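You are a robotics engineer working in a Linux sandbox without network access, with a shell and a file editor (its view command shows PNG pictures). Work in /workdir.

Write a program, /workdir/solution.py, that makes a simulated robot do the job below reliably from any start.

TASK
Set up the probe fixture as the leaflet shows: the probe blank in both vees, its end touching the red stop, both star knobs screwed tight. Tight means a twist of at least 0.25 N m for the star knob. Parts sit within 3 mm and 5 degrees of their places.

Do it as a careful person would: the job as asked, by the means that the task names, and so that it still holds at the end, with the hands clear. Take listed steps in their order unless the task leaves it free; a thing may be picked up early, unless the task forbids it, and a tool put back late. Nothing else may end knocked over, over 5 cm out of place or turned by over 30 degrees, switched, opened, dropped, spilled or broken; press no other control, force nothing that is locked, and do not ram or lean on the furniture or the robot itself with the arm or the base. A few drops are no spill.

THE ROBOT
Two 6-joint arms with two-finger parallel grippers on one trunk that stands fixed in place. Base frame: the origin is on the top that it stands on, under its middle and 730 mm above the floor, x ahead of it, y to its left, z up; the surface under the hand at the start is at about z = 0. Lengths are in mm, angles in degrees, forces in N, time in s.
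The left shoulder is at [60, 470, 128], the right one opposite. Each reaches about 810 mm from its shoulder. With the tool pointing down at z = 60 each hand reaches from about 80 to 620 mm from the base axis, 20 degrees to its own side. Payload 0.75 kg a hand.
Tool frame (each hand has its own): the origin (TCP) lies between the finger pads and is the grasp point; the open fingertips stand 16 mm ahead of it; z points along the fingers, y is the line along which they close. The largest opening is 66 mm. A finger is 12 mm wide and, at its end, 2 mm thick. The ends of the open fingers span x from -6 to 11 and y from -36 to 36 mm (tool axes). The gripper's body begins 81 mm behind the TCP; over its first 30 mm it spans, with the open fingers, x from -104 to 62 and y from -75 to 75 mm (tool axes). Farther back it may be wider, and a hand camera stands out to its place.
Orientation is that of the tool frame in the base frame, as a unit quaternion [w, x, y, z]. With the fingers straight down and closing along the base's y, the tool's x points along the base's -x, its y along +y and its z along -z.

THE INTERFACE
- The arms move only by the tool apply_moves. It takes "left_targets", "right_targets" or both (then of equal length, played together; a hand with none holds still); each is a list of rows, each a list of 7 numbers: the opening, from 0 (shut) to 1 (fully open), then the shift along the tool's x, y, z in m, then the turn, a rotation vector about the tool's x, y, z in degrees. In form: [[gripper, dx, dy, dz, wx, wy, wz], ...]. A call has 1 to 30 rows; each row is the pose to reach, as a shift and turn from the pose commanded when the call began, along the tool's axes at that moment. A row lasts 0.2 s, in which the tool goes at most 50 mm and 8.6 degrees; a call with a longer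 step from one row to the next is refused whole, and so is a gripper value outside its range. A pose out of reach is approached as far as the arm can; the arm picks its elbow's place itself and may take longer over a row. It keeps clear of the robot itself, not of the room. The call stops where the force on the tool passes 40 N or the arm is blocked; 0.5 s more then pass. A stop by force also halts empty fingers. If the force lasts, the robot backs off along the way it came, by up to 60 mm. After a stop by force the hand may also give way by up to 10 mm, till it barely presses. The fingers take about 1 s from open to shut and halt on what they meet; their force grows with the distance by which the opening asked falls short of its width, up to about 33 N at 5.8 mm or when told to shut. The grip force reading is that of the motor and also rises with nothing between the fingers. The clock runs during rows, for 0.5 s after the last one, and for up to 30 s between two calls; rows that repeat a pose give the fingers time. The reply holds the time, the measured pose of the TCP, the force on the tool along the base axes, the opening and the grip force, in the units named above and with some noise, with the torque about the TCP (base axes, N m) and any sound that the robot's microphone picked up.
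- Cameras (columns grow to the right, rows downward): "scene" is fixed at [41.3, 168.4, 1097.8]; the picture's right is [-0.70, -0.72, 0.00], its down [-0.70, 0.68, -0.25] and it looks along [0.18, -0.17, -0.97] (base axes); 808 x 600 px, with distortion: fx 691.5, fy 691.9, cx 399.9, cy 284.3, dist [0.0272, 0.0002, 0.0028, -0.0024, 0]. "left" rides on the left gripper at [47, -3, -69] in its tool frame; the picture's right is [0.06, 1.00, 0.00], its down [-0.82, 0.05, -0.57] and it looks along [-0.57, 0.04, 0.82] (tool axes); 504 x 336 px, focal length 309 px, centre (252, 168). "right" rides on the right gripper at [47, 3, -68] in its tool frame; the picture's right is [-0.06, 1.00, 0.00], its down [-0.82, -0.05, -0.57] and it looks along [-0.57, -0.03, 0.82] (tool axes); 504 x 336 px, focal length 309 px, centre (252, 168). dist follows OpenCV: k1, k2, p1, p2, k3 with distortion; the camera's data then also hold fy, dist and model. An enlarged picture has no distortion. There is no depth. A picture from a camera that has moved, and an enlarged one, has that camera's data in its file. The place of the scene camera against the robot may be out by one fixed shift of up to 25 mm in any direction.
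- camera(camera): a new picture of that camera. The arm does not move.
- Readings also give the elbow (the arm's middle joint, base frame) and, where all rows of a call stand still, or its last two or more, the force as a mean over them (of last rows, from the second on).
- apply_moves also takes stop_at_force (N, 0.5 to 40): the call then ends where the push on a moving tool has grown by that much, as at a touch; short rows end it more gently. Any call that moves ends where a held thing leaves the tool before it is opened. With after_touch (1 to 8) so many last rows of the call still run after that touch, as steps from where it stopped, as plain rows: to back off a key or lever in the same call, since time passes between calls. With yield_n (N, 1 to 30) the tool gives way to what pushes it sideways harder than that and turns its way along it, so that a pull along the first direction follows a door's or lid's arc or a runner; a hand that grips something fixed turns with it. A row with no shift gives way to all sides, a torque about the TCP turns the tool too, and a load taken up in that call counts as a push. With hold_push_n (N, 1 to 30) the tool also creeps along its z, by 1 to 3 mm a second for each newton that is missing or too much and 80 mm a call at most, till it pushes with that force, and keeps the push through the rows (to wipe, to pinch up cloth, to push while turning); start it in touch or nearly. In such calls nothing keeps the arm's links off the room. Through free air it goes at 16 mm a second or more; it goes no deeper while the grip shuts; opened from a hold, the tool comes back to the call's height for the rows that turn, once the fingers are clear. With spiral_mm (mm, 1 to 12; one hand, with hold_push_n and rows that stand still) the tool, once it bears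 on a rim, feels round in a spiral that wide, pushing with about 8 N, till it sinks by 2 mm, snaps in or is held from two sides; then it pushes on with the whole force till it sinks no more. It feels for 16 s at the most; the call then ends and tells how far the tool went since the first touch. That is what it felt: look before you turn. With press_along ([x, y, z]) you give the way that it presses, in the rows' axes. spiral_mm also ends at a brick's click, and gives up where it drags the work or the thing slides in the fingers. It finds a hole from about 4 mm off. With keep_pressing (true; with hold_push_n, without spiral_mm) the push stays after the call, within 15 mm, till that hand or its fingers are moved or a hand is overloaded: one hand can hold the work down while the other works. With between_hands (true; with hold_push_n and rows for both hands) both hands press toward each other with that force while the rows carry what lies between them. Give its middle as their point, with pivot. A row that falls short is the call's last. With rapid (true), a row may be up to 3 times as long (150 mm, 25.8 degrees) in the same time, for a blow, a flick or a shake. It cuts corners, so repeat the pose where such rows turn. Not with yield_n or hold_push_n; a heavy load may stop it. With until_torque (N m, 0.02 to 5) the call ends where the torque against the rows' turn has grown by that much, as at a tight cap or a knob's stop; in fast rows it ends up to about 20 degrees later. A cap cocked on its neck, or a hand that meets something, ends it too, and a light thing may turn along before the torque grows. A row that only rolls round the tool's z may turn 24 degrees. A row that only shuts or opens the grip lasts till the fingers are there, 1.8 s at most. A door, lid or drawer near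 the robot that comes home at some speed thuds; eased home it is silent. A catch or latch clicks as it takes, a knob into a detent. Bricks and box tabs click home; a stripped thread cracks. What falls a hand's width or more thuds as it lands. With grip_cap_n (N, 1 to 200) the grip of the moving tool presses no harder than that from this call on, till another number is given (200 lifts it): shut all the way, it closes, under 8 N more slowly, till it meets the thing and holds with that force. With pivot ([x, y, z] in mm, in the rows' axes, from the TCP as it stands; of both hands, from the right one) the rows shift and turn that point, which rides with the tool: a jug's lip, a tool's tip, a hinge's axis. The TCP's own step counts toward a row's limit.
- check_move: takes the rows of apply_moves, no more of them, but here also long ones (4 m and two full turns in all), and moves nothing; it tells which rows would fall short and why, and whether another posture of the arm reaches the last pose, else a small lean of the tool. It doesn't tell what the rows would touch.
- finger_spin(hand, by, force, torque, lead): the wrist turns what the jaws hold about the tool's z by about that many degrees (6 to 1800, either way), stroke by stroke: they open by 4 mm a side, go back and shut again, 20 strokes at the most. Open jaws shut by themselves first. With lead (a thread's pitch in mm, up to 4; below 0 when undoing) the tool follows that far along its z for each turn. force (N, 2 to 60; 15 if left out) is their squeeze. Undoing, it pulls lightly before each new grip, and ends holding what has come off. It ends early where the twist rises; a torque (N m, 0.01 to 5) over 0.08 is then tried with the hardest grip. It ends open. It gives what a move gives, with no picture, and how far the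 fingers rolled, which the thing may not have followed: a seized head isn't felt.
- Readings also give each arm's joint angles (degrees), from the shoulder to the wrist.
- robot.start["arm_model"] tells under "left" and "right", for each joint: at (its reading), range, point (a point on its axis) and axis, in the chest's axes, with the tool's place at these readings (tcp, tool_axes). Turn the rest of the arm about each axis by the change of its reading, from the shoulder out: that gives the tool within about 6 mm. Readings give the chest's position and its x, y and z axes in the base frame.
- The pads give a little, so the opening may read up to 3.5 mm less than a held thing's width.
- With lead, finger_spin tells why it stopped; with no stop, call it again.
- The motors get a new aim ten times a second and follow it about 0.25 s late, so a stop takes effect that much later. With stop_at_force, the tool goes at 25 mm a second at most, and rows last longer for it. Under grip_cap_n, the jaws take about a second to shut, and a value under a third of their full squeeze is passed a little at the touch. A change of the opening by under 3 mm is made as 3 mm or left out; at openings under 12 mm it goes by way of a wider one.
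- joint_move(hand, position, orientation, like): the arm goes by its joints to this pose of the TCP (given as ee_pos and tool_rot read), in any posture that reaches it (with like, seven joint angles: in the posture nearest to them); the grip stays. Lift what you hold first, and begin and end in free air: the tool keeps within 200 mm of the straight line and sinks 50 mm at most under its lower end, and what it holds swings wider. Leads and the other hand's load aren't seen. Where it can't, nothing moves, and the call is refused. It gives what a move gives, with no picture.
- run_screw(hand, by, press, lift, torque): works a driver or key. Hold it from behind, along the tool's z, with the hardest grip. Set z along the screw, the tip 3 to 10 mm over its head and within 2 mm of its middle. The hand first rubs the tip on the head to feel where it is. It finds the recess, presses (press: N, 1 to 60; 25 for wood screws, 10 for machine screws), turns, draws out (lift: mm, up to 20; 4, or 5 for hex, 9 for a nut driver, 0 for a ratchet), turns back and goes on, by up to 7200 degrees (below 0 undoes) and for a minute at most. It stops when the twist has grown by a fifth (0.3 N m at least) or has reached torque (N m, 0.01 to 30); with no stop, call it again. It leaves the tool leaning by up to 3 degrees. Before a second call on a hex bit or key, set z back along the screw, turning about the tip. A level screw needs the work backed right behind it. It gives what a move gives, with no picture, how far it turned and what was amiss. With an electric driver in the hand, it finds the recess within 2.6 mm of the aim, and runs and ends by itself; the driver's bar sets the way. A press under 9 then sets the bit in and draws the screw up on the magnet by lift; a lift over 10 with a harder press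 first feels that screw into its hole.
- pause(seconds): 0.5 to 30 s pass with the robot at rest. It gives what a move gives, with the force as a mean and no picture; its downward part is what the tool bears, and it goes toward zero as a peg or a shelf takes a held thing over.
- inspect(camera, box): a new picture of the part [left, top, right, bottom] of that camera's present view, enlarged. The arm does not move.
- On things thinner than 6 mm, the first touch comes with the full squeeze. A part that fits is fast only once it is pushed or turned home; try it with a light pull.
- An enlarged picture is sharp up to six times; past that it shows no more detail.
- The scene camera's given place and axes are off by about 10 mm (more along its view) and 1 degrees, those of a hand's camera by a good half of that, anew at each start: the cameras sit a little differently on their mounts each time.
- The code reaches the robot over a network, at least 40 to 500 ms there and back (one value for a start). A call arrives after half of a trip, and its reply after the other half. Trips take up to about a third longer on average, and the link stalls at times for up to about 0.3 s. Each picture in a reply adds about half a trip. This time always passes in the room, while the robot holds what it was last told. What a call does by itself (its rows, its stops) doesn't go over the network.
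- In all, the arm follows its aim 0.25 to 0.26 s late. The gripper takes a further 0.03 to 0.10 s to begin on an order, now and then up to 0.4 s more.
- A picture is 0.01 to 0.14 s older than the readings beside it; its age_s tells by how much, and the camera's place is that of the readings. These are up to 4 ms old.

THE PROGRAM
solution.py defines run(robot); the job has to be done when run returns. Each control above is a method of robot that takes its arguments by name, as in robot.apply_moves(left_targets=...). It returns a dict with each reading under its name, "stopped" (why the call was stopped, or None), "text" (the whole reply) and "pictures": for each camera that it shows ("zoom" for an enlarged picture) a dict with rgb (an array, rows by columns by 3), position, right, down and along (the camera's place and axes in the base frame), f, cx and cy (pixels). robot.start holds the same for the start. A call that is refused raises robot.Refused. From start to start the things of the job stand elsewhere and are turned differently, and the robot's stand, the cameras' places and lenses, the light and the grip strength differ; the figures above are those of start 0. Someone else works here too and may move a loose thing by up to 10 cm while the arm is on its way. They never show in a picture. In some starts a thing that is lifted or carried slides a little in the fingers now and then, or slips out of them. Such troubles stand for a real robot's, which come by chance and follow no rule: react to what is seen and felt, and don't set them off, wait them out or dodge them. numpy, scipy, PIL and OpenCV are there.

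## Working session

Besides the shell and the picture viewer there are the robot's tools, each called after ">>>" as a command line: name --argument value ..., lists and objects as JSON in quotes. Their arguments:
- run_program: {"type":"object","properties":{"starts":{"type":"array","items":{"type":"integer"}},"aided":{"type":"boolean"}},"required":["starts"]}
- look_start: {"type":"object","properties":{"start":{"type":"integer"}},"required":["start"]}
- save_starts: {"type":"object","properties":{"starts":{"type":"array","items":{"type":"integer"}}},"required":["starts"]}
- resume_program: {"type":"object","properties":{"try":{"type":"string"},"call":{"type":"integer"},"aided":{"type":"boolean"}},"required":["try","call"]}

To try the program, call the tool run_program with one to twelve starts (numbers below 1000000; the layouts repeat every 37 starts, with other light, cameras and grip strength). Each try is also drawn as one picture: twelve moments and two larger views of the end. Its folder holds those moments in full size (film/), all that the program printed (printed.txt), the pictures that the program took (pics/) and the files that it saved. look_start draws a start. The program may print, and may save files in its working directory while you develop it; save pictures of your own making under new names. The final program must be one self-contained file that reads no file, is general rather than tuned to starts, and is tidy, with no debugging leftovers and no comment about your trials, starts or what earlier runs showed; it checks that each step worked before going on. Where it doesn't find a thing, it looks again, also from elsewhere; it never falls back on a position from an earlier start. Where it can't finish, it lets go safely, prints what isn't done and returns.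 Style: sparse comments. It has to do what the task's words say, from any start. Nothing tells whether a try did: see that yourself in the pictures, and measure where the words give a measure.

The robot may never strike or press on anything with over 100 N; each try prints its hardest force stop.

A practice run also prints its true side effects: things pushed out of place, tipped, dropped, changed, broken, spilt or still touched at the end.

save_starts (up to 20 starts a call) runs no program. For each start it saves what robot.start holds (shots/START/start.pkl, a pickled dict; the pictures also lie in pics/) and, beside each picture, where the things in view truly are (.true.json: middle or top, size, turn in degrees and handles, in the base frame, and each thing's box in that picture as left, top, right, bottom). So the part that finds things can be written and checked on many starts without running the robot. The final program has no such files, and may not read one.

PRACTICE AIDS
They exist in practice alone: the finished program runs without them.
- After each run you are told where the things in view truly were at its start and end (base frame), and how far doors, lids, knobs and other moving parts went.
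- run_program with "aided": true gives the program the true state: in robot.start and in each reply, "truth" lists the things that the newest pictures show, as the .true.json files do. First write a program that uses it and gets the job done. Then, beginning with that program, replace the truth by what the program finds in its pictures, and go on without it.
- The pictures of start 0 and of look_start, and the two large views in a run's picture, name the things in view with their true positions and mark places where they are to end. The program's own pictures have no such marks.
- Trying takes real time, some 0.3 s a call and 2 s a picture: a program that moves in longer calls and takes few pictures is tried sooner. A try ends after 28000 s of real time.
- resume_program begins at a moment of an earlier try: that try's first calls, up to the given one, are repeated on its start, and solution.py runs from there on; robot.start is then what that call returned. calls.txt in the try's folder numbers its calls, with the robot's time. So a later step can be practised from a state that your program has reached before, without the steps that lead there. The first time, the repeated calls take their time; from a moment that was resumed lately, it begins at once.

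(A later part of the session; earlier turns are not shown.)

```bash
cd /workdir && cat src/a_base.py src/b_sight.py
```

```text
import contextlib
import copy
import functools
import time  #D

import cv2
import numpy as np
from scipy import ndimage
from scipy.optimize import least_squares
from scipy.spatial.transform import Rotation

UP = np.array([0.0, 0.0, 1.0])


def unit(v):
    v = np.asarray(v, float)
    return v / np.linalg.norm(v)


def rot(v):
    """Matrix of a rotation vector in degrees."""
    return cv2.Rodrigues(np.radians(np.asarray(v, float)))[0]


def rotvec(R):
    return Rotation.from_matrix(R).as_rotvec(degrees=True)


def frame(R=None, p=(0, 0, 0)):
    T = np.eye(4)
    if R is not None:
        T[:3, :3] = R
    T[:3, 3] = p
    return T


def inv(T):
    return frame(T[:3, :3].T, -T[:3, :3].T @ T[:3, 3])


def nudged(T, d, about):
    """A pose turned about a point by d[:3] and shifted by d[3:]."""
    R = rot(d[:3])
    return frame(R, about - R @ about + d[3:]) @ T


def apply(T, pts):
    return np.asarray(pts, float) @ T[:3, :3].T + T[:3, 3]


def shifted(T, d):
    T = np.array(T)
    T[..., :3, 3] += d
    return T


def heading(deg):
    return np.array([np.cos(np.radians(deg)), np.sin(np.radians(deg)), 0.0])


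def azimuth(v):
    return np.degrees(np.arctan2(v[1], v[0]))


def wrap(a):
    return (a + 180) % 360 - 180


def angle_between(a, b):
    return np.degrees(np.arccos(np.clip(unit(a) @ unit(b), -1, 1)))


def tool_axes(yaw, lean=0.0):
    """Fingers down with the camera looking toward yaw; lean swings the fingertips that way."""
    return rot([0, 0, yaw]) @ rot([0, 180 - lean, 0])


class Chain:
    """Kinematics of one arm: waist, shoulder, elbow, forearm roll, wrist pitch, wrist roll."""

    def __init__(self, model, chest):
        keep = [0, 1, 3, 4, 5, 6]
        pts = np.array(model["point"])[keep]
        self.shoulder = pts[1] + chest
        self.upper = np.linalg.norm(pts[2] - pts[1])
        self.fore = np.linalg.norm(pts[4] - pts[2])
        self.hand = np.linalg.norm(np.array(model["tcp"]) - pts[4])
        self.range = np.array(model["range"])[keep]
        d, out = pts[2] - pts[1], heading(azimuth(pts[4] - pts[1]))
        self.crook = np.degrees(np.arctan2(d @ out, d[2])) - model["at"][1]

    def links(self, q):
        """Joint origins, joint axes and the tool frame."""
        Rw = rot([0, 0, q[0]])
        side = Rw[:, 1]
        elbow = self.shoulder + Rw @ rot([0, q[1] + self.crook, 0]) @ UP * self.upper
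        Rf = Rw @ rot([0, q[1] + q[2], 0])
        wrist = elbow + Rf[:, 2] * self.fore
        Rr = Rf @ rot([0, 0, q[3]])
        Rt = Rr @ rot([0, q[4], 0]) @ rot([0, 0, q[5]])
        origins = np.array([self.shoulder, self.shoulder, elbow, wrist, wrist, wrist])
        axes = np.array([UP, side, side, Rf[:, 2], Rr[:, 1], Rt[:, 2]])
        return origins, axes, frame(Rt, wrist + Rt[:, 2] * self.hand)

    def forward(self, q):
        return self.links(q)[2]

    def inverse(self, T):
        """Elbow-up joint angles of one pose or many; out of reach the arm is stretched."""
        w = T[..., :3, 3] - T[..., :3, 2] * self.hand - self.shoulder
        c = np.clip(((w * w).sum(-1) - self.upper ** 2 - self.fore ** 2) / (2 * self.upper * self.fore), -1, 1)
        waist, bend = np.arctan2(w[..., 1], w[..., 0]), np.arccos(c)
        lean = np.arctan2(np.hypot(w[..., 0], w[..., 1]), w[..., 2]) - np.arctan2(self.fore * np.sin(bend), self.upper + self.fore * c)
        cw, sw, cp, sp = np.cos(waist), np.sin(waist), np.cos(lean + bend), np.sin(lean + bend)
        M = np.stack([cp * cw, cp * sw, -sp, -sw, cw, 0 * cw, sp * cw, sp * sw, cp], -1).reshape(*np.shape(c), 3, 3) @ T[..., :3, :3]
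        q = np.stack([waist, lean, bend, np.arctan2(M[..., 1, 2], M[..., 0, 2]), np.arccos(np.clip(M[..., 2, 2], -1, 1)),
                      np.arctan2(M[..., 2, 1], -M[..., 2, 0])], -1)
        return np.degrees(q) + [0, -self.crook, self.crook, 0, 0, 0]

    def margin(self, q):
        """Degrees to the nearest joint limit or singular posture."""
        limits = np.minimum(q - self.range[:, 0], self.range[:, 1] - q).min(-1)
        return np.minimum.reduce([limits, q[..., 2] - self.crook - 14, q[..., 4] - 12, 100 - np.abs(q[..., 3])])

    def overhang(self, q):
        """How far the upper arm swings out sideways behind the shoulder."""
        back = -self.upper * np.sin(np.radians(q[..., 1]))
        return -back * np.sin(np.radians(q[..., 0])) * np.sign(self.shoulder[1])


def read_pose(reply, side):
    w, x, y, z = reply[side + "_tool_rot"]
    return frame(Rotation.from_quat([x, y, z, w]).as_matrix(), reply[side + "_ee_pos"])


LIGHT = np.log(np.arange(256, dtype=np.float32) + 6)
LENS = 309.0
FINGER_EDGES = [((16.4, 19.5, -24), (8.5, 1.7, 15.5), 3), ((8.4, 1.2, 16), (8.4, 0.3, 16), 0.5),
                ((7.7, 0, 16), (-0.9, 0, 16), 1.5), ((-1.6, 0, 15.5), (-17.8, 4.5, -29), 3)]
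FINGER_SHADE = [(x, y, z) for x0, x1, y0, y1, z in ((-2, 9, -0.4, 2, 16.5), (-11.5, 14.3, 2.1, 14, -10), (-22, 20.5, 5, 28, -40), (-36, 38, 6, 64, -62))
                for x in (x0, x1) for y in (y0, y1)]


def ramp(x, lo, hi):
    return np.clip((x - lo) / (hi - lo), 0, 1)


def tones(rgb):
    """Log brightness, redness and blueness."""
    c = LIGHT[rgb]
    return np.stack([c.mean(-1), c[..., 0] - c[..., 1], c[..., 2] - c[..., 1]], -1)


def remap(image, uv, how=cv2.INTER_LINEAR, outside=None):
    flat = np.asarray(uv, np.float32).reshape(-1, 2)
    grid = np.concatenate([flat, np.zeros((-len(flat) % 512 or 512, 2), np.float32)]).reshape(-1, 512, 2)
    border = cv2.BORDER_REPLICATE if outside is None else cv2.BORDER_CONSTANT
    out = cv2.remap(image, grid, None, how, borderMode=border, borderValue=outside or 0)
    return out.reshape(-1, *image.shape[2:])[:len(flat)].reshape(np.shape(uv)[:-1] + image.shape[2:])


def lens_frame(picture):
    axes = np.array([picture["right"], picture["down"], picture["along"]]).T
    return frame(Rotation.from_matrix(axes).as_matrix(), picture["position"])


class View:
    """A hand camera's picture, with its pose as the arm's calibration gives it."""

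    def __init__(self, rig, picture, width):
        self.rig, self.width = rig, width
        self.rgb = cv2.GaussianBlur(np.ascontiguousarray(picture["rgb"][..., :3]), (3, 3), 0.6)
        self.f, self.centre = picture["f"], np.array([picture["cx"], picture["cy"]]) - 0.5
        self.q = rig.chain.inverse(lens_frame(picture) @ inv(rig.given_mount))
        self.gaps = self.plain = None
        self.refresh()

    def refresh(self):
        self.set_pose(self.rig.camera_pose(self.q))
        self.hidden = np.zeros(self.rgb.shape[:2], np.uint8)
        for side in (-1, 1):
            c = apply(inv(self.rig.mount), finger_points(FINGER_SHADE, self.width, side))
            uv = c[:, :2] / np.maximum(c[:, 2:], 3) * self.f + self.centre
            for piece in (uv[:12], uv[8:]):
                cv2.fillConvexPoly(self.hidden, cv2.convexHull(np.round(piece).astype(np.int32)), 1)

    def set_pose(self, T):
        self.T, self.eye = T, T[:3, 3]

    def project(self, X):
        c = (X - self.eye) @ self.T[:3, :3]
        return c[..., :2] / np.maximum(c[..., 2:], 1) * self.f + self.centre

    def rays(self, uv):
        xy = (np.asarray(uv, float) - self.centre) / self.f
        return np.concatenate([xy, np.ones_like(xy[..., :1])], -1) @ self.T[:3, :3].T

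    def scale(self, point):
        """Pixels to the millimetre at a point."""
        return self.f / max((point - self.eye) @ self.T[:3, 2], 1)

    def clear(self, uv):
        return remap(self.hidden, uv, cv2.INTER_NEAREST, 1) == 0

    def tones(self, uv):
        return tones(remap(self.rgb, uv)) - self.rig.mat

    def normals(self, X, tangent):
        """Image points, and image normals that point to the tangent's right as the camera sees it."""
        uv = self.project(X)
        d = self.project(X + 0.1 * tangent) - uv
        d /= np.linalg.norm(d, axis=-1, keepdims=True) + 1e-9
        return uv, np.stack([-d[..., 1], d[..., 0]], -1)

    def slopes(self, X, normal, about):
        """How far each point moves along its image normal for a turn (degrees) about a point and for a shift."""
        c = (X - self.eye) @ self.T[:3, :3]
        g = np.column_stack([normal, -(normal * c[:, :2]).sum(1) / c[:, 2]]) * (self.f / c[:, 2:]) @ self.T[:3, :3].T
        return np.hstack([np.radians(np.cross(X - about, g)), g])

    def edge_gaps(self):
        """For eight directions of the normal, each pixel's distance to such an edge, in eighths of a pixel."""
        if self.gaps is None:
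            c = np.log(self.rgb.astype(np.float32) + 20)
            t = np.stack([c.mean(-1), 2 * (c[..., 0] - c[..., 1]), 1.4 * (c[..., 2] - c[..., 1])], -1)
            gx, gy = (cv2.Sobel(t, cv2.CV_32F, *d, scale=0.25) for d in ((1, 0), (0, 1)))
            xx, yy, xy = (gx * gx).sum(-1), (gy * gy).sum(-1), (gx * gy).sum(-1)
            size, way = 1000 * np.sqrt(np.hypot(xx - yy, 2 * xy)), np.arctan2(2 * xy, xx - yy) / 2
            edge = cv2.Canny((size * np.cos(way)).astype(np.int16), (size * np.sin(way)).astype(np.int16), 55, 110, L2gradient=True) > 0
            edge &= self.hidden == 0
            along = [edge & (np.cos(2 * way - k * np.pi / 4) > 0.68) for k in range(8)]
            self.gaps = np.array([np.minimum(8 * cv2.distanceTransform(np.uint8(~e), cv2.DIST_L2, 3), 255) for e in along], np.uint8)
        return self.gaps

    def profiles(self, uv, normal, offsets):
        line = uv[:, None] + normal[:, None] * offsets[:, None]
        along = np.stack([normal[:, 1], -normal[:, 0]], -1)[:, None]
        rgb = remap(self.rgb, np.stack([line - 1.3 * along, line, line + 1.3 * along])).astype(np.float32).mean(0)
        return rgb, self.clear(line)

    def find_edges(self, uv, normal, reach, rise=None, masked=True):
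        """Offset along the normal and strength of the best edge; rise weights the change of tones if its sense is known."""
        step = max(0.5, reach / 12)
        k = max(1, round(1 / step))
        n = int(reach / step) + k + 1
        offsets = np.arange(-n, n + 1) * step
        rgb, clear = self.profiles(uv, normal, offsets)
        if not masked:
            clear = np.ones_like(clear)
        d = (rgb[:, 2 * k:] - rgb[:, :-2 * k]) / (ndimage.uniform_filter1d(rgb, 6 * k + 1, 1)[:, k:-k] + 14)
        d = np.stack([d.mean(-1), d[..., 0] - d[..., 1], d[..., 2] - d[..., 1]], -1)
        e = np.sqrt((d * d) @ [1, 4, 2])
        if rise is not None:
            signed = (d * rise[:, None]).sum(-1)
            e = np.where(np.abs(rise).sum(1)[:, None] > 0, np.maximum(signed, 0), e)
        offsets = offsets[k:-k]
        a, b, c = e[:, :-2], e[:, 1:-1], e[:, 2:]
        peaks = (b >= a) & (b > c) & clear[:, :-2 * k - 2] & clear[:, 2 * k + 2:]
        j = (peaks * np.sqrt(np.minimum(b, 0.6)) * np.exp(-(offsets[1:-1] / reach) ** 2)).argmax(1)
        i = np.arange(len(j))
        a, b, c = a[i, j], b[i, j], c[i, j]
        found = peaks[i, j]
        return offsets[j + 1] + found * step / 2 * (a - c) / np.minimum(a - 2 * b + c, -1e-6), b * found


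def is_mat(t):
    return ramp(t[..., 1], 0.16, 0.07) * ramp(t[..., 2], 0.32, 0.2)


def is_wood(t):
    return ramp(t[..., 1], 0.22, 0.34) * ramp(t[..., 1], 1.0, 0.8) * ramp(t[..., 2], -0.06, -0.18)


def is_grey(t):
    return ramp(t[..., 1], 0.07, 0.16) * ramp(t[..., 1], 0.6, 0.45) * ramp(t[..., 2], -0.18, -0.06) * ramp(t[..., 2], 0.5, 0.35)


def is_steel(t):
    return ramp(t[..., 1], 0.06, 0.12) * ramp(t[..., 1], 0.42, 0.3) * ramp(t[..., 2], -0.12, -0.02) * ramp(t[..., 2], 0.38, 0.28) * ramp(t[..., 0], 3.7, 4.2)


def is_polished(t):
    return is_steel(t) * (0.3 + 0.7 * ramp(t[..., 0], 4.25, 4.8))


def is_black(t):
    return np.maximum(ramp(t[..., 0], 4.1, 3.6), is_steel(t) * ramp(t[..., 0], 5.0, 4.5)) * ramp(t[..., 1], 0.8, 0.6)


def is_red(t):
    return ramp(t[..., 1], 0.55, 0.85)


def is_brass(t):
    return ramp(t[..., 2] + t[..., 1] / 2, -0.14, -0.3) * ramp(t[..., 0], 3.5, 4.0)


def is_blue(t):
    return ramp(t[..., 2] - t[..., 1], 0.12, 0.3)


def is_paper(t):
    return ramp(t[..., 0], 4.7, 5.0) * is_grey(t)


def segment(a, b, spacing):
    a, b = np.asarray(a, float), np.asarray(b, float)
    n = max(2, round(np.linalg.norm(b - a) / spacing))
    return a + (b - a) * ((np.arange(n) + 0.5) / n)[:, None], np.tile(unit(b - a), (n, 1))


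def circle(centre, radius, n):
    a = (np.arange(n) + 0.5) * 2 * np.pi / n
    out = np.column_stack([np.cos(a), np.sin(a), np.zeros(n)])
    return centre + radius * out, np.cross(UP, out)


def joined(pieces):
    return tuple(np.concatenate(column) for column in zip(*pieces))


def finger_points(points, width, side):
    return (np.asarray(points, float) + [0, width / 2, 0]) * [1, side, 1]


def finger_outline(width):
    pieces = []
    for side in (-1, 1):
        for a, b, spacing in FINGER_EDGES:
            X, t = segment(*finger_points([a, b], width, side), spacing)
            pieces.append((X, t * side))
    return joined(pieces)
```

```bash
cd /workdir && cat src/c_calib.py src/d_shapes.py
```

```text
PLATE_HALF, PLATE_TOP = (130, 65), 22.0
BOARD_HALF, BOARD_TOP = (130.3, 125.3), 9.0
HOLES = np.array([(-50, -42), (-50, -8), (50, -42), (50, -8), (-105, 30), (110.3, -25), (-50, 48), (50, 48)], float)


class Rig:
    """An arm's true geometry: joint offsets, sag under gravity, the camera's mount, link lengths and the base's seat."""

    SPREAD = np.array([2, 1, 1, 4, 3, 3, 0.08, 0.15, 0.5, 0.4, 0.7, 0.7, 0.7, 7, 7, 7, 1, 1, 0.3, 0.3, 1, 1, 1.5])

    def __init__(self, start, side):
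        self.side = side
        self.chain = Chain(start["arm_model"][side], np.array(start["chest position"]))
        self.given_mount = inv(read_pose(start, side)) @ lens_frame(start["pictures"][side])
        self.mat = np.zeros(3, np.float32)
        self.fingers_seen = False
        self.set_errors(np.zeros(len(self.SPREAD)))

    def set_errors(self, x):
        self.errors = x
        self.bracket = frame(rot(x[10:13]) @ self.given_mount[:3, :3], self.given_mount[:3, 3] + x[13:16])
        if not self.fingers_seen:
            self.mount = self.bracket
        self.real = copy.copy(self.chain)
        self.real.upper += x[16]
        self.real.fore += x[17]
        R = rot([x[18], x[19], 0])
        self.seat = frame(R, self.chain.shoulder - R @ self.chain.shoulder + x[20:])

    def weight_torques(self, q):
        origins, axes, T = self.chain.links(q)
        masses = ((0.8, (origins[1] + origins[2]) / 2, 1), (0.65, (origins[2] + origins[3]) / 2, 2),
                  (0.9, origins[3] + 75 * T[:3, 2], 4))
        lever = np.array([sum(m * (p - origins[j]) for m, p, last in masses if last >= j) for j in range(1, 5)])
        return 9.8e-3 * (lever[:, 0] * axes[1:5, 1] - lever[:, 1] * axes[1:5, 0])

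    def slack(self, q):
        return self.errors[:6] + np.r_[0, self.errors[6:10] * self.weight_torques(q), 0]

    def camera_pose(self, q):
        return self.seat @ self.real.forward(q + self.slack(q)) @ self.bracket

    def true_pose(self, q):
        return self.camera_pose(q) @ inv(self.mount)

    def rough_joints(self, T):
        return self.real.inverse(inv(self.seat) @ T @ self.mount @ inv(self.bracket)) - self.errors[:6]

    def joints_for(self, T):
        """The readings at which the tool truly has this pose."""
        q = self.rough_joints(T)
        return q + self.errors[:6] - self.slack(q)

    def twists(self, q):
        """The camera's turn about the origin and its shift for each error."""
        def turns(axes, points):
            return np.hstack([axes, np.radians(np.cross(points, axes))])

        def shifts(axes):
            return np.hstack([np.zeros_like(axes), axes])

        origins, axes, T = self.real.links(q + self.slack(q))
        joints = turns(axes, origins)
        return np.vstack([joints, joints[1:5] * self.weight_torques(q)[:, None],
                          turns(T[:3, :3].T, (T @ self.bracket)[:3, 3]), shifts(T[:3, :3].T),
                          shifts(np.array([unit(origins[2] - origins[1]), axes[3]])),
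                          turns(np.eye(3)[:2], origins[0]), shifts(np.eye(3))]).T

    def locate_fingers(self, views):
        """Finds the camera's place against the fingers; returns the misfit in pixels."""
        prior, moved = np.diag(np.array([0.25, 0.25, 1, 1.2, 1.2, 1.5]) ** -2), np.zeros(6)
        self.mount, self.fingers_seen = self.bracket, True
        for reach in (25, 16, 10, 6, 4, 2, 2):
            H, g, misfit = prior.copy(), -prior @ moved, []
            for view in views:
                view.set_pose(self.mount)
                X, t = finger_outline(view.width)
                uv, n = view.normals(X, t)
                zoom, noise = view.f / LENS, max(0.4, reach / 5)
                offset, strength = view.find_edges(uv, n, reach * zoom, np.tile([1.0, 0, 0], (len(X), 1)), masked=False)
                good = (strength > 0.25) & (uv > 3).all(1) & (uv < np.array(view.rgb.shape[1::-1]) - 4).all(1)
                J, r = -view.slopes(X[good], n[good], view.eye) / zoom, offset[good] / zoom
                w = pull(r, noise) * 0.1 / noise ** 2
                H, g = H + J.T @ (J * w[:, None]), g + J.T @ (w * r)
                misfit += np.abs(r).tolist()
            d = np.linalg.solve(H, g)
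            self.mount, moved = nudged(self.mount, d, self.mount[:3, 3]), moved + d
        for view in views:
            view.refresh()
        return np.median(misfit) if len(misfit) > 30 * len(views) else np.inf


class Landmark:
    """A flat slab on the table: the plate or a parts board."""

    def __init__(self, name, half, top, colour, holes=()):
        self.name, self.half, self.top, self.colour, self.holes = name, np.array(half, float), top, colour, holes
        self.place = None

    @property
    def T(self):
        return frame(rot([0, 0, self.place[2]]), [*self.place[:2], 0])

    def covers(self, X, margin=0.0):
        return (np.abs(apply(inv(self.T), X)[..., :2]) < self.half + margin).all(-1)

    def outline(self, eye, fine):
        eye = apply(inv(self.T), eye)
        corners = self.half * [(-1, -1), (1, -1), (1, 1), (-1, 1)]
        pieces = []
        for a, b in zip(corners, np.roll(corners, -1, 0)):
            facing = (eye[:2] - a) @ [b[1] - a[1], a[0] - b[0]] > 0
            z = self.top - 0.7 if not facing else self.top - 1.3 if len(self.holes) else 1.4
            X, t = segment([*a, z], [*b, z], 7)
            pieces.append((X, t, np.zeros(len(X), bool)))
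        for hole in self.holes if fine else ():
            pieces.append((*circle([*hole, self.top - 0.6], 4.15, 12), np.ones(12, bool)))
        return joined(pieces)

    def observe(self, view, reach, cover=None):
        """Model points, the image points that match them, the image normals, and the share of points that found a match."""
        X, t, hole = self.outline(view.eye, reach < 6)
        W = apply(self.T, X)
        uv, n = view.normals(W, t @ self.T[:3, :3].T)
        keep = view.clear(uv) & ((W - view.eye) @ view.T[:3, 2] > 30) & (np.linalg.norm(W - view.eye, axis=1) < 520)
        if cover is not None and keep.any():
            keep[keep] = ~cover(view.eye, W[keep])
        X, uv, n, hole = X[keep], uv[keep], n[keep], hole[keep]
        if len(X) < 6:
            return None
        if reach < 6:
            offset, strength = view.find_edges(uv, n, reach, np.where(hole[:, None], [1.0, 0, 0], [0, -3.0, 0]))
            beyond = is_mat(view.tones(uv + n * (offset[:, None] + 4)))
            good = (strength > 0.1) & (hole | (beyond > 0.5))
        else:
            offsets = np.arange(-reach - 5, reach + 6)
            line = uv[:, None] + n[:, None] * offsets[:, None]
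            seen, clear = view.tones(line), view.clear(line)
            inner, outer = (ndimage.uniform_filter1d(kind(seen) * clear, 5, 1) for kind in (self.colour, is_mat))
            fit = inner[:, 2:-8] * outer[:, 8:-2]
            j = (fit * np.exp(-0.5 * (offsets[5:-5] / reach) ** 2)).argmax(1)
            offset, good = offsets[5:-5][j], fit[np.arange(len(j)), j] > 0.4
        if good.sum() < 6:
            return None
        return X[good], (uv + n * offset[:, None])[good], n[good], good.mean()

    def agreement(self, views, cover=None):
        """The share of the edges in sight that lie within a pixel and a half of the model's."""
        met, total = 0.0, 5.0
        for view in views:
            seen = self.observe(view, 3, cover)
            if seen:
                X, uv, n, share = seen
                met += (np.abs(((view.project(apply(self.T, X)) - uv) * n).sum(1)) < 1.5).sum()
                total += len(X) / share
        return met / total

    def search(self, views, xs, ys, turns):
        """Rough place from colour alone; returns how well it fits."""
        step = 5
        grid = np.stack([*np.meshgrid(np.arange(xs[0] - 170, xs[1] + 170, step), np.arange(ys[0] - 170, ys[1] + 170, step))], -1)
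        X = np.concatenate([grid, np.full_like(grid[..., :1], self.top)], -1).astype(float)
        own, mat, seen = np.zeros((3, *X.shape[:2]), np.float32)
        for view in views:
            uv = view.project(X)
            clear = view.clear(uv) & (np.linalg.norm(X - view.eye, axis=-1) < 520)
            t = view.tones(uv)
            own += clear * self.colour(t) * (t[..., 0] > 3.7)
            mat += clear * is_mat(t)
            seen += clear
        own, mat = own / (seen + 0.3), mat / (seen + 0.3)
        local = np.stack(np.meshgrid(*[np.arange(-34, 35) * step] * 2), -1)
        best = -1
        for turn in turns:
            out = (np.abs(local @ rot([0, 0, turn])[:2, :2]) - self.half).max(-1)
            inside, ring = ((m / m.sum()).astype(np.float32) for m in (out < 0, (out > 0) & (out < 20)))
            score = cv2.matchTemplate(own - mat, inside, cv2.TM_CCORR) + cv2.matchTemplate(mat - own, ring, cv2.TM_CCORR)
            j, i = np.unravel_index(score.argmax(), score.shape)
            if score[j, i] > best:
                best, self.place = score[j, i], np.array([*grid[j + 34, i + 34], turn], float)
        return best


def plate_mark():
    return Landmark("plate", PLATE_HALF, PLATE_TOP, is_grey, HOLES)


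def pull(residual, scale):
    return 1 / (1 + (residual / scale) ** 2)


class Calibration:
    """Fits both arms' errors and the landmarks' places to all that was seen of the landmarks and fingers."""

    PLAY = np.array([0.04] * 3 + [0.15] * 3)

    def __init__(self, rigs):
        self.rigs, self.sightings = rigs, {}

    def measure(self, views, reach, marks, cover=None):
        for view in views:
            for mark in marks:
                seen = mark.observe(view, reach, cover)
                self.sightings.pop((view, mark), None)
                if seen:
                    self.sightings[view, mark] = seen[:3]

    def solve(self, scale, rounds=2):
        views, marks = (list(dict.fromkeys(key[k] for key in self.sightings)) for k in (0, 1))
        m = len(Rig.SPREAD)
        size = 2 * m + 3 * len(marks)
        slots = {rig: slice(m * k, m * k + m) for k, rig in enumerate(self.rigs)}
        slots.update({mark: slice(2 * m + 3 * k, 2 * m + 3 * k + 3) for k, mark in enumerate(marks)})
        for _ in range(rounds):
            H, g = np.eye(size) * 1e-4, np.zeros(size)
            for rig in self.rigs:
                H[slots[rig], slots[rig]] += np.diag(rig.SPREAD ** -2.0)
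                g[slots[rig]] -= rig.errors / rig.SPREAD ** 2
            twists = {view: view.rig.twists(view.q) for view in views}
            for (view, mark), (X, uv, n) in self.sightings.items():
                W = apply(mark.T, X)
                r = ((view.project(W) - uv) * n).sum(1)
                A = view.slopes(W, n, view.eye)
                w = pull(r, scale) * 0.3 / scale ** 2
                N, b = A.T @ (A * w[:, None]), A.T @ (w * r)
                soften = np.linalg.inv(np.eye(6) + N * self.PLAY ** 2)
                B = np.zeros((6, size))
                B[:, slots[view.rig]] = -twists[view]
                B[:, slots[mark]] = np.array([[0, 0, 0, 1, 0, 0], [0, 0, 0, 0, 1, 0], [0, 0, 1, *np.radians(np.cross(mark.T[:3, 3], UP))]]).T
                B[3:] += np.radians(np.cross(B[:3].T, view.eye)).T
                H += B.T @ soften @ N @ B
                g -= B.T @ soften @ b
            d = np.linalg.solve(H, g)
            for rig in self.rigs:
                rig.set_errors(rig.errors + d[slots[rig]])
            for mark in marks:
                mark.place = mark.place + d[slots[mark]]
            for view in views:
                view.set_pose(view.rig.camera_pose(view.q))

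    def settle(self, views, reaches, marks, cover=None):
        for reach in reaches:
            self.measure(views, reach, marks, cover)
            self.solve(max(0.5, reach / 4))
            for view in views:
                view.refresh()

    def forget(self, views):
        self.sightings = {key: seen for key, seen in self.sightings.items() if key[0] not in views}


def learn_mat_colour(views):
    t = np.concatenate([tones(view.rgb[::6, ::6]).reshape(-1, 3) for view in views])
    t = t[t[:, 0] > 3.9]
    green = t[t[:, 1] < np.percentile(t[:, 1], 10) + 0.1]
    views[0].rig.mat = np.array([0, *np.median(green[:, 1:], 0)], np.float32)


def sphere_points(n):
    z, a = 1 - (2 * np.arange(n) + 1) / n, np.arange(n) * np.pi * (3 - 5 ** 0.5)
    return np.column_stack([np.sqrt(1 - z * z) * np.cos(a), np.sqrt(1 - z * z) * np.sin(a), z]).astype(np.float32)


SIDES = sphere_points(160)


def evenly(weights, count):
    """Indices drawn at even steps through the weights."""
    total = weights.cumsum()
    return np.searchsorted(total, (np.arange(count) + 0.5) / count * total[-1])


def densify(points, spacing):
    """Rows of points with more put in between, so that no step is longer than the spacing."""
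    out = [points[:1]]
        n = int(np.ceil(np.linalg.norm(b - a, axis=-1).max() / spacing))
        out.append(np.linspace(a, b, n + 1)[1:])
    return np.concatenate(out)


class Shape:
    """A solid lofted through closed loops of points; marks are circles (centre, radius) on its top or, at height 0, underneath."""

    def __init__(self, loops, depth, marks=()):
        self.depth = depth
        P = densify(loops, 3.0)
        Q = np.roll(P, -1, 1)
        area = np.cross(Q[:-1] - P[1:], Q[1:] - P[:-1]) / 2
        normal = area / (np.linalg.norm(area, axis=-1, keepdims=True) + 1e-9)
        self.skin = ((P[:-1] + P[1:] + Q[:-1] + Q[1:]) / 4).reshape(-1, 3)
        self.area = area.reshape(-1, 3)
        self.corners = np.unique(loops.reshape(-1, 3).round(3), axis=0)
        self.centre = (self.corners.min(0) + self.corners.max(0)) / 2
        self.radius = np.linalg.norm(self.corners - self.centre, axis=1).max()
        groups = [(P[1:-1], Q[1:-1], normal[:-1], normal[1:]), (P[1:], P[:-1], np.roll(normal, 1, 1), normal)]
        a, b, n1, n2 = (np.concatenate([g[k].reshape(-1, 3) for g in groups]) for k in range(4))
        bend = (n1 * n2).sum(1)
        real = (bend < 0.9999) & (np.linalg.norm(b - a, axis=1) > 0.05)
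        pieces = [((a + b)[real] / 2, (b - a)[real], n1[real], n2[real], bend[real] < 0.87)]
        for centre, radius in marks:
            (X, t), out = circle(centre, radius, 20), np.tile(UP if centre[2] else -UP, (20, 1))
            pieces.append((X, t * radius * np.pi / 10, out, out, np.ones(20, bool)))
        self.mid, self.span, self.n1, self.n2, self.sharp = joined(pieces)

    def unhidden(self, X, eye):
        way = (eye - X) / np.linalg.norm(eye - X, axis=1, keepdims=True)
        steps = np.array([1, 2, 3.5, 5.5, 8, 11, 15, 20, 26, 33])[:, None, None]
        return self.depth(X + steps * way).max(0) < 0.1

    def edges(self, eye):
        """Visible edges: midpoints, spans, and whether they are outline, with the outside to the span's right."""
        sight = eye - self.mid
        front1, front2 = (self.n1 * sight).sum(1) > 0, (self.n2 * sight).sum(1) > 0
        pick = np.flatnonzero((front1 != front2) | (self.sharp & front1))
        pick = pick[self.unhidden(self.mid[pick], eye)]
        return self.mid[pick], self.span[pick] * np.where(front2[pick], -1, 1)[:, None], (front1 != front2)[pick]

    def crowns(self):
        """For each side that may be up: points on the faces that look that way."""
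        size = np.linalg.norm(self.area, axis=1)
        return np.array([self.skin[evenly(np.maximum(self.area @ side - 0.6 * size, 0) + 1e-6 * size, 13)] for side in SIDES], np.float32)

    def sketches(self):
        """For each side it may be seen from: edge points, then as many points just along those edges."""
        rows = []
        for side in SIDES:
            X, span, _ = self.edges(self.centre + 250 * side)
            some = evenly(np.linalg.norm(np.cross(span, side), axis=1), 31 if self.radius < 60 else 93)
            rows.append(np.vstack([X[some], X[some] + 0.1 * span[some]]))
        return np.array(rows, np.float32)


def turned(profile, rings=(), lobes=0):
    """Solid of revolution from rows of radius, height and depth of the lobes' hollows."""
    rows = np.array([(*row, 0)[:3] for row in [(0, profile[0][1]), *profile, (0, profile[-1][1])]], float)
    a = np.linspace(0, 2 * np.pi, 8 * lobes or max(28, 2 * int(rows[:, 0].max())), endpoint=False)
    r = rows[:, :1] - rows[:, 2:] * (1 - np.cos(lobes * a)) / 2
    heights = rows[:, 1] + np.arange(len(rows)) * 1e-4

    def depth(X):
        x, y, z = np.moveaxis(X, -1, 0)
        wall = np.interp(z, heights, rows[:, 0])
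        if lobes:
            wall = wall - np.interp(z, heights, rows[:, 2]) * (1 - np.cos(lobes * np.arctan2(y, x))) / 2
        return np.minimum(wall - np.hypot(x, y), np.minimum(z - heights[0], heights[-1] - z))

    loops = np.stack([r * np.cos(a), r * np.sin(a), rows[:, 1:2] + 0 * a], -1)
    return Shape(loops, depth, [(UP * z, radius) for radius, z in rings])


def block(width, profile, holes=()):
    """A bar along y whose top follows rows of y and height."""
    ys, tops = np.array(profile, float).T
    counts = np.ceil(np.array([tops.max(), width] * 2) / 3).astype(int)
    square = np.array([(-1, -1), (-1, 1), (1, 1), (1, -1), (-1, -1)], float)
    u, v = np.concatenate([np.linspace(a, b, n, endpoint=False) for a, b, n in zip(square, square[1:], counts)]).T
    stations = [(ys[0], tops[0], 0), *((y, top, 1) for y, top in profile), (ys[-1], tops[-1], 0)]
    loops = np.array([np.column_stack([u * size * width / 2, y + 0 * u, (1 + v * size) * top / 2]) for y, top, size in stations])

    def depth(X):
        x, y, z = np.moveaxis(X, -1, 0)
        return np.minimum.reduce([width / 2 - np.abs(x), y - ys[0], ys[-1] - y, z, np.interp(y, ys, tops) - z])

    return Shape(loops, depth, [(np.array([0, y, z]), radius) for y, radius in holes for z in (0, np.interp(y, ys, tops))])


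def match_edges(shape, T, view, reach, cover=None):
    """For each visible edge: how it moves with the pose, how far off (mm) the picture has it, its strength and its length."""
    X, span, _ = shape.edges(apply(inv(T), view.eye))
    X, span, centre = apply(T, X), span @ T[:3, :3].T, apply(T, shape.centre)
    uv, normal = view.normals(X, span)
    keep = view.clear(uv) & (True if cover is None else ~cover(view.eye, X))
    if keep.sum() < 4:
        return np.zeros((0, 6)), *np.zeros((3, 0))
    X, span, uv, normal = X[keep], span[keep], uv[keep], normal[keep]
    scale = view.scale(X.mean(0))
    offset, strength = view.find_edges(uv, normal, max(1.5, reach * scale))
    length = np.linalg.norm(np.cross(span, unit(X.mean(0) - view.eye)), axis=1)
    return view.slopes(X, normal, centre) / scale, offset / scale, strength, length


def information(*spreads):
    return np.diag(np.array(spreads, float) ** -2)


def fit_pose(shape, T, views, reaches, prior, cover=None):
    """Pulls a pose onto the pictures' edges; prior is the information matrix that holds it where it was."""
    moved = np.zeros(6)
    for reach in reaches:
        H, g = prior.copy(), -prior @ moved
        centre = apply(T, shape.centre)
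        for view in views:
            J, r, strength, length = match_edges(shape, T, view, reach, cover)
            noise = max(reach / 3, 0.4 / view.scale(centre), 0.12)
            w = length * ramp(strength, 0.04, 0.25) * pull(r, noise) * 0.2 / noise ** 2
            H += J.T @ (J * w[:, None])
            g += J.T @ (w * r)
        d = np.linalg.solve(H, g)
        T, moved = nudged(T, d, centre), moved + d
    return T


def support(shape, T, views, cover=None):
    """The share of the edges in sight that the pictures bear out, and the length of those edges."""
    met, total = 0.0, 8.0
    for view in views:
        _, r, strength, length = match_edges(shape, T, view, 0.8, cover)
        tolerance = max(0.45, 1 / view.scale(apply(T, shape.centre)))
        met += length @ (ramp(strength, 0.03, 0.14) * np.exp(-(r / tolerance) ** 2))
        total += length.sum()
    return met / total, total
```

```bash
cd /workdir && cat src/e_parts.py src/f_terrain.py
```

```text
FULL_WIDTH = 66.0
FINGERTIP = np.array([3.4, 0.0, 16.0])


def spun(count):
    return [frame(rot([0, 0, 360 * k / count])) for k in range(count)]


def either_end(length):
    return spun(24) + [frame(rot([0, 180, 0]), [0, 0, length]) @ T for T in spun(24)]


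def on_plate(x, y, z, R=None):
    return frame(R, [x, y, PLATE_TOP + z])


def both_ways(*angles):
    return sorted({sign * a for a in angles for sign in (-1, 1)})


class Kind:
    """A kind of part.

    likenesses: motions that leave it as it was. rests: turns in which it stays on a flat top, with the risk of leaving it so.
    holds: rows of the point between the pads, the grip's turn, the width there, and depths behind the fingertips.
    entry: the height over its seat at which its point meets its mate. lift: how high the boards may hold it.
    """

    LEANS = both_ways(0, 10, 20, 30, 40, 45, 50, 60, 75, 90, 105, 120, 130, 135, 140, 150, 165, 180)[1:]

    def __init__(self, name, side, colour, shape, likenesses, rests, holds, seats, entry, point=(0, 0, 0), lift=0):
        self.name, self.side, self.colour, self.shape, self.seats, self.entry = name, side, colour, shape, seats, entry
        self.likenesses, self.point, self.lift = np.array(likenesses), np.array(point, float), lift
        self.round = len(likenesses) > 2
        self.rests, self.risks = [rot(turn) for turn, _ in rests], [risk for _, risk in rests]
        rows = [(frame(rot(turn), at) @ frame(rot([0, 180 - lean, 0])) @ frame(p=[0, 0, depth] - FINGERTIP), width, 0.3 * k, at)
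                for at, turn, width, depths in holds for lean in self.LEANS for k, depth in enumerate(depths)]
        self.grasps, self.widths, self.flaws, self.pinches = (np.array(column, float) for column in zip(*rows))

    def lowest(self, T):
        return apply(T, self.shape.corners)[:, 2].min()

    def levelled(self, T):
        """The same place; a round part that lies is spun until its x axis is level."""
        up = T[2, :3]
        if not self.round or abs(up[2]) > 0.995:
            return T
        return T @ frame(rot([0, 0, azimuth(up) - 90]))

    def rested(self, T, floor):
        """The nearest way to rest on a floor, if the pose is that but for the error of measuring."""
        ups = np.array([R[2] @ L[:3, :3] for R in self.rests for L in self.likenesses]) @ self.levelled(T)[:3, :3].T
        up = ups[ups[:, 2].argmax()]
        if angle_between(up, UP) > min(7, 130 / self.shape.radius):
            return None
        T = nudged(T, np.r_[np.degrees(np.cross(up, UP)), 0, 0, 0], apply(T, self.shape.centre))
        gap = min((self.lowest(T) - floor - lift for lift in (0, self.lift)), key=abs)
        return shifted(T, -gap * UP) if abs(gap) < 2 else T


UPRIGHT, LYING, INVERTED, ON_SIDE = (0, 0, 0), (90, 0, 0), (180, 0, 0), (0, 90, 0)
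ACROSS = [(0, 0, 90), (0, 0, -90)]
SPIGOT = [(3.2, 0), (4, 0.8), (4, 12)]
STUDS, STUD_TOP, STRAP_SEAT, THREAD_START = [(-50, 17), (50, 17)], 52.0, 23.3, 46.0
WASHER_SEAT, KNOB_SEAT = STRAP_SEAT + 11, STRAP_SEAT + 15

PIN = Kind("dowel pin", "left", is_polished, turned([(3.2, 0), (3.95, 0.8), (3.95, 29.2), (3.2, 30)]), either_end(30),
           [(UPRIGHT, 0.5), (LYING, 2)], [((0, 0, 23), UPRIGHT, 8, (4, 2, 0.5, -0.7))],
           [on_plate(x, y, -14) for x, y in HOLES[:4]], 14)
VEE = Kind("vee block", "left", is_steel,
           block(28.1, [(-26, 22), (-3.45, 22), (0, 18.5), (3.45, 22), (26, 22)], [(-17, 5.05), (17, 5.05)]), spun(2),
           [(UPRIGHT, 0), (ON_SIDE, 0), (LYING, 0.5), (INVERTED, 0)],
           [((0, 0, 13), turn, 28, (5, 2)) for turn in ACROSS] + [((0, 0, 13), UPRIGHT, 52, (5, 2))],
           [on_plate(x, -25, 0) for x in (-50, 50)], 16)
SETTER = Kind("height setter", "right", is_brass, turned([*SPIGOT, (12, 12), (12, 26.7), (6.9, 26.7), (6.9, 34.4)]), spun(24),
              [(UPRIGHT, 1.5), (LYING, 2), (INVERTED, 0)], [((0, 0, 21), UPRIGHT, 24, (4, 2))], [on_plate(*HOLES[4], -12)], 12)
STOP = Kind("end stop", "right", is_red, turned([*SPIGOT, (9.95, 12), (9.95, 42.9), (8.8, 44)]), spun(24),
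            [(UPRIGHT, 1.5), (LYING, 2), (INVERTED, 0)], [((0, 0, 30), UPRIGHT, 20, (6, 4, 2))], [on_plate(*HOLES[5], -12)], 12)
POST = Kind("heel post", "right", is_black, turned([*SPIGOT, (7.9, 12), (7.9, 35.3), (2.95, 35.3), (2.95, 42.5), (2.2, 43.3)]), spun(24),
            [(UPRIGHT, 1.5), (LYING, 2)], [((0, 0, 25), UPRIGHT, 16, (6, 4, 2))], [on_plate(x, y, -12) for x, y in HOLES[6:]], 12)
BLANK = Kind("probe blank", "left", is_polished, turned([(2, 0), (2, 199)]), either_end(199),
             [(LYING, 2)], [((0, 0, 99.5), UPRIGHT, 4, (4, 1.2))],
             [on_plate(HOLES[5][0] - 10 - 199, -25, 21.3, rot(ON_SIDE))], 3, (0, 0, 99.5), lift=20)
STRAP = Kind("strap clamp", "right", is_blue, block(21.8, [(-44.9, 4.4), (-23, 11), (44.9, 11)], [(4, 4.4), (35.7, 3.8)]), spun(1),
             [(UPRIGHT, 0), (INVERTED, 0), (ON_SIDE, 0), ((0, -90, 0), 0), ((-90, 0, 0), 2)],
             [((0, 4, 6), turn, 22, (3, 1)) for turn in ACROSS] + [((0, 0, 5.5), (turn, 0, 0), 11, (3,)) for turn in (-90, 90)],
             [on_plate(x, y - 4, STRAP_SEAT) for x, y in STUDS], STUD_TOP - STRAP_SEAT, (0, 4, 0))
WASHER = Kind("washer", "right", is_steel, turned([(10.8, 0), (10.8, 4)], [(4.6, 4)]), spun(24),
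              [(UPRIGHT, 0)], [((0, 0, 2), UPRIGHT, 22, (3, 1.2, 0))],
              [on_plate(x, y, WASHER_SEAT) for x, y in STUDS], STUD_TOP - WASHER_SEAT, lift=8)
KNOB = Kind("star knob", "right", is_black,
            turned([(8.9, 0), (8.9, 10.9), (14.9, 10.9, 1.1), (19.9, 16, 2.2), (19.9, 22.3, 2.2), (14.9, 25, 1.1)], [(6.6, 25), (4.7, 25), (4.7, 0)], 7),
            spun(24), [(UPRIGHT, 0), ((57, 0, 0), 1), (LYING, 4), (INVERTED, 0)], [((0, 0, 19), UPRIGHT, 39, (6, 3))],
            [on_plate(x, y, THREAD_START) for x, y in STUDS], STUD_TOP - THREAD_START)
STEPS = [PIN, VEE, SETTER, STOP, POST, BLANK, STRAP, WASHER, KNOB]


class Part:
    def __init__(self, kind, T, score=0.0, evidence=0.0):
        self.kind, self.T, self.score, self.evidence = kind, T, score, evidence
        self.seat, self.views, self.banned, self.handled = None, [], [], False

    @property
    def centre(self):
        return apply(self.T, self.kind.shape.centre)


def slab(x, y, length, width, height):
    return block(length, [(-width / 2, height), (width / 2, height)]), frame(p=[x, y, 0])


FURNISHINGS = {
    "left": [slab(-70, 0, 26, 180, 17), slab(-117, 0, 13, 86, 9.2), slab(80, -55, 26, 9, 32), slab(80, 55, 26, 9, 32)],
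    "right": [slab(90, 0, 26, 180, 23), slab(-117, 0, 13, 86, 9.2), slab(14.5, -30, 7, 7, 17), slab(5, -89, 7, 7, 17),
              slab(-78, -60, 12, 12, 17), slab(-78, -100, 12, 12, 17)],
    "plate": [slab(0, 0, 260, 130, PLATE_TOP)] + [(turned([(4, 0), (4, STUD_TOP - 1), (3, STUD_TOP)]), on_plate(x, y, 0)) for x, y in STUDS]}
LEAFLET = block(430, [(0, 2), (132, 285), (150, 285)])
ARM_FOOT, ARM_COLUMN, POLE = turned([(102, 0), (102, 20)]), turned([(62, 0), (62, 130)]), turned([(50, 0), (50, 40), (25, 40), (25, 400)])


class Terrain:
    """Heights of all that stands on the table, on a grid; floor holds those of the flat tops alone."""

    CELL, CORNER, SIZE = 2.0, np.array([-160.0, -700.0]), (480, 700)

    def __init__(self, marks, things):
        self.floor = np.zeros(self.SIZE, np.float32)
        for mark in marks:
            self.floor[mark.covers(self.grid())] = mark.top
        self.height, self.fixed, self.grown = self.floor.copy(), things, {}
        for shape, T in things:
            self.add(shape, T)

    @classmethod
    def grid(cls):
        xy = (np.indices(cls.SIZE).transpose(1, 2, 0) + 0.5) * cls.CELL + cls.CORNER
        return np.concatenate([xy, np.zeros((*cls.SIZE, 1))], -1)

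    def cells(self, X):
        ij = np.clip(((X[..., :2] - self.CORNER) / self.CELL).astype(int), 0, np.array(self.SIZE) - 1)
        return ij[..., 0], ij[..., 1]

    def add(self, shape, T):
        X = apply(T, shape.skin)
        for d in ((-0.7, -0.7, 0), (-0.7, 0.7, 0), (0.7, -0.7, 0), (0.7, 0.7, 0)):
            np.maximum.at(self.height, self.cells(X + d), X[:, 2].astype(np.float32))

    def with_parts(self, parts):
        other = copy.copy(self)
        other.height, other.grown = self.height.copy(), {}
        for part in parts:
            other.add(part.kind.shape, part.T)
        return other

    def under(self, X, margin=0):
        """The greatest height within a margin round each point."""
        if margin not in self.grown:
            size = 2 * round(margin / self.CELL) + 1
            self.grown[margin] = cv2.dilate(self.height, cv2.getStructuringElement(cv2.MORPH_ELLIPSE, (size, size)))
        return self.grown[margin][self.cells(X)]

    def hides(self, eye, X):
        way = (eye - X) / np.linalg.norm(eye - X, axis=1, keepdims=True)
        P = X + np.r_[1.2, 3:80:3][:, None, None] * way
        return (P[..., 2] < self.under(P) - 0.5).any(0)

    def plain(self, view):
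        """Where a picture shows none of the big fixed things."""
        if view.plain is None:
            mask = np.ones(view.hidden.shape, np.uint8)
            for X in [apply(T, shape.skin[::1 + len(shape.skin) // 1500]) for shape, T in self.fixed if shape.radius > 30]:
                X = X[(X - view.eye) @ view.T[:3, 2] > 15]
                if len(X):
                    cv2.fillConvexPoly(mask, cv2.convexHull(np.round(view.project(X)).astype(np.int32)), 0)
            view.plain = cv2.erode(mask, np.ones((7, 7), np.uint8))
        return view.plain


def ground_map(views, colour):
    """For each cell of the table, the share of the pictures that show that colour there."""
    X = Terrain.grid()
    total, seen = np.zeros((2, *Terrain.SIZE), np.float32)
    for view in views:
        near = np.linalg.norm(X - view.eye, axis=-1) < 520
        uv = view.project(X[near])
        clear, t = view.clear(uv), view.tones(uv)
        total[near] += clear * colour(t) * (t[:, 0] > 3.5)
        seen[near] += clear
    return total / (seen + 0.3)


def find_leaflet(terrain, paper, mat):
    """The pose of the leaflet, from its white lower margin."""
    ys = np.arange(-210, 211, 10)
    inside = [(5, y, 0) for y in ys]
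    outside = [(-5, y, 0) for y in ys] + [(x, y, 0) for x in (4, 8, 12, 16) for y in (-222, 222)]
    places = np.stack(np.meshgrid(np.arange(420, 620, 2), np.arange(-180, 180, 4), 0), -1).reshape(-1, 3)
    best, evidence = (-np.inf,), paper - mat
    for turn in range(-10, 11):
        a, b = (evidence[terrain.cells(places[:, None] + X @ rot([0, 0, turn]).T)].sum(1) for X in (inside, outside))
        best = max(best, ((a - b).max(), (a - b).argmax(), turn))
    return frame(rot([0, 0, best[2] - 90]), places[best[1]])


def turns(v):
    return Rotation.from_rotvec(v, degrees=True).as_matrix().astype(np.float32)


def spaced(p, score, gap, count):
    """Indices of the best points that keep a gap between them."""
    order, keep = np.argsort(-score), []
    while len(order) and len(keep) < count:
        keep.append(order[0])
        order = order[np.linalg.norm(p[order] - p[order[0]], axis=1) > gap]
    return np.array(keep, int)


class Search:
    """Looks for parts of one kind in some pictures. A guess is a rotation and the place of the part's middle.

    The part's colour counts only by the share doubt where a fixed thing may have given it.
    """

    def __init__(self, kind, views, terrain=None, doubt=1.0):
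        self.kind, self.shape, self.views, self.terrain = kind, kind.shape, views, terrain
        self.colours = [kind.colour(tones(view.rgb) - view.rig.mat).astype(np.float32) for view in views]
        if doubt < 1:
            self.colours = [np.where(terrain.plain(view), c, doubt * c) for view, c in zip(views, self.colours)]
        self.random = np.random.default_rng(int(views[-1].rgb.sum()))

    def rate(self, R, p, tolerance):
        """How well each guess meets the pictures' edges, and how well their colours."""
        edges, hue, seen, topped = np.zeros((4, len(p)), np.float32)
        middle, n = self.shape.centre.astype(np.float32), self.shape.sketches.shape[1] // 2
        crowns = self.shape.crowns[(R[:, 2] @ SIDES.T).argmax(1)]
        for view, colour in zip(self.views, self.colours):
            d, axes = (view.eye - p).astype(np.float32), view.T[:3, :3].astype(np.float32)
            height, width = view.hidden.shape
            off = np.abs(view.project(p) - view.centre) - self.shape.radius * view.f / 200
            i = np.flatnonzero((off < view.centre).all(1) & ((d * d).sum(1) < 400 ** 2))
            side = ((d[i, None] @ R[i])[:, 0] @ SIDES.T).argmax(1)
            c = (np.concatenate([self.shape.sketches[side], crowns[i]], 1) - middle) @ (R[i].transpose(0, 2, 1) @ axes) - (d[i] @ axes)[:, None]
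            scale = view.f / np.maximum(c[..., 2], 1)
            u, v = (c[..., k] * scale + np.float32(view.centre[k] + 0.5) for k in (0, 1))
            way = np.round(np.arctan2(u[:, n:2 * n] - u[:, :n], v[:, :n] - v[:, n:2 * n]) * (8 / np.pi)).astype(int) % 8
            at = np.clip(v, 0, height - 1).astype(int) * width + np.clip(u, 0, width - 1).astype(int)
            clear = (view.hidden.ravel()[at] == 0) & (u > 1) & (u < width - 1) & (v > 1) & (v < height - 1)
            gap = view.edge_gaps().ravel()[way * (height * width) + at[:, :n]] / np.minimum(8 * np.hypot(1.3, tolerance * scale[:, :1]), 255)
            edges[i] += (np.maximum(1 - gap * gap, 0) * clear[:, :n]).mean(1)
            seen[i] += clear[:, :n].mean(1)
            hue[i] += (colour.ravel()[at[:, 2 * n:]] * clear[:, 2 * n:]).mean(1)
            topped[i] += clear[:, 2 * n:].mean(1)
        return edges / (seen + 0.7), hue / (topped + 0.5)

    def merit(self, R, p, tolerance):
        edges, hue = self.rate(R, p, tolerance)
        if self.terrain is None:
            return edges
        return edges + 0.6 * hue - 0.5 * ramp(self.terrain.under(p) - p[:, 2], -1.5, 1)

    def guesses(self, ground, count):
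        """Guesses in all ways of resting, wherever the pictures agree on the part's colour."""
        found = []
        ground = ground + UP * self.terrain.floor[self.terrain.cells(ground)][:, None]
        feet = np.concatenate([ground + UP * lift for lift in {0, self.kind.lift}])
        for k, rest in enumerate(self.kind.rests):
            z = (self.shape.corners - self.shape.centre) @ rest[2]
            own, seen = np.zeros((2, len(feet)))
            for view, colour in zip(self.views, self.colours):
                uv = view.project(feet + UP * (np.ptp(z) - 1))
                clear = view.clear(uv)
                own, seen = own + clear * remap(colour, uv), seen + clear
            weight = np.maximum(own / (seen + 0.7) - 0.2, 0) ** 3 + 1e-6 * (seen > 0) + 1e-10
            n = count // (2 + k)
            tilt = self.random.normal(0, min(14, 600 / self.shape.radius), (n, 3)) * [1, 1, 0] * (self.random.random((n, 1)) < 0.35)
            p = feet[evenly(weight, n)] + self.random.normal(0, 1, (n, 3)) * [1, 1, 0] + UP * (0.15 * np.linalg.norm(tilt, axis=1)[:, None] - z.min())
            found.append((turns(tilt) @ turns(self.random.uniform(0, 360, (n, 1)) * UP) @ rest.astype(np.float32), p))
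        return joined(found)

    def refine(self, R, p, keep, freedom=np.ones(6)):
        """Breeds the best guesses toward the pictures."""
        def marks(R, p):
            return np.hstack([p, 4 * R[:, 2, 2:], 3 * R[:, :2, 1] * (self.kind is STRAP)])

        best = spaced(marks(R, p), self.merit(R, p, 4), 5, keep)
        for tolerance, share in ((3.5, 1), (3, 0.75), (2.4, 0.6), (1.8, 0.5), (1.3, 0.4), (1, 0.35), (0.7, 0.3)):
            n, brood = len(best), 40
            d = (self.random.random((n * brood, 6)) < 0.5) * self.random.normal(0, 0.6 * tolerance, (n * brood, 6)) * freedom
            d[::brood] = 0
            R, p = turns(d[:, :3] * 57 / self.shape.radius) @ R[best].repeat(brood, 0), p[best].repeat(brood, 0) + d[:, 3:]
            merit = self.merit(R, p, tolerance)
            best = merit.reshape(n, brood).argmax(1) + brood * np.arange(n)
            best = best[spaced(marks(R[best], p[best]), merit[best], 4, max(1, int(keep * share)))]
        return [frame(r, c - r @ self.shape.centre) for r, c in zip(Rotation.from_matrix(R[best]).as_matrix(), p[best])]

    def as_guesses(self, poses):
        poses = np.reshape(poses, (-1, 4, 4))
        return poses[:, :3, :3].astype(np.float32), poses[:, :3, :3] @ self.shape.centre + poses[:, :3, 3]

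    def near(self, T):
        return [view for view in self.views if np.linalg.norm(view.eye - apply(T, self.shape.centre)) < 400]

    def judged(self, T):
        """A part with that pose, scored from 0 to 1 by how sure it is."""
        X = apply(T, self.shape.skin[evenly(np.linalg.norm(self.shape.area, axis=1), 300)])
        floating = ramp((X[:, 2] - self.terrain.under(X, 4)).min(), 3, 6)
        sunk = ramp(np.mean(X[:, 2] < self.terrain.under(X) - 1.5), 0.12, 0.3) * (abs(T[2, 2]) < 0.99)
        hue = self.rate(*self.as_guesses(T), 0.5)[1][0]
        share, length = support(self.shape, T, self.near(T), self.terrain.hides)
        score = share * ramp(hue, -0.15, 0.55) * (1 - 0.5 * max(floating, sunk))
        return Part(self.kind, T, score, (score - 0.3) * length)

    def polished(self, T):
        T = fitted(self.kind, T, self.near(T), self.terrain, (1.5, 1))
        if self.kind is BLANK:
            slid = np.array([shifted(T, T[:3, 2] * d) for d in np.arange(-120, 120, 1.5)])
            T = fitted(self.kind, slid[self.merit(*self.as_guesses(slid), 1.2).argmax()], self.near(T), self.terrain, (3, 1.5, 1))
        return self.judged(T)

    def find(self, ground, count, seeds=()):
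        """Likely parts over some points of the table, best first."""
        parts = [self.polished(T) for T in self.refine(*joined([self.guesses(ground, count), self.as_guesses(seeds)]), int(count ** 0.5 / 2.5))]
        best = spaced(np.array([part.centre for part in parts]), np.array([part.evidence for part in parts]), max(8, 0.6 * self.shape.radius), 10)
        return sorted((parts[k] for k in best), key=lambda part: -part.score)


def fitted(kind, T, views, terrain, reaches=(2, 1.2, 0.8, 0.6)):
    """The pose of a part on the table, set flat on what it rests on where the pictures allow."""
    T = fit_pose(kind.shape, T, views, reaches, information(5, 5, 8, 3, 3, 3), terrain.hides)
    flat = kind.rested(T, terrain.floor[terrain.cells(apply(T, kind.shape.centre))])
    if flat is None:
        return T
    flat = fit_pose(kind.shape, flat, views, reaches[-2:], information(0.02, 0.02, 8, 3, 3, 0.3), terrain.hides)
    return flat if support(kind.shape, flat, views, terrain.hides)[0] > 0.85 * support(kind.shape, T, views, terrain.hides)[0] else T
```

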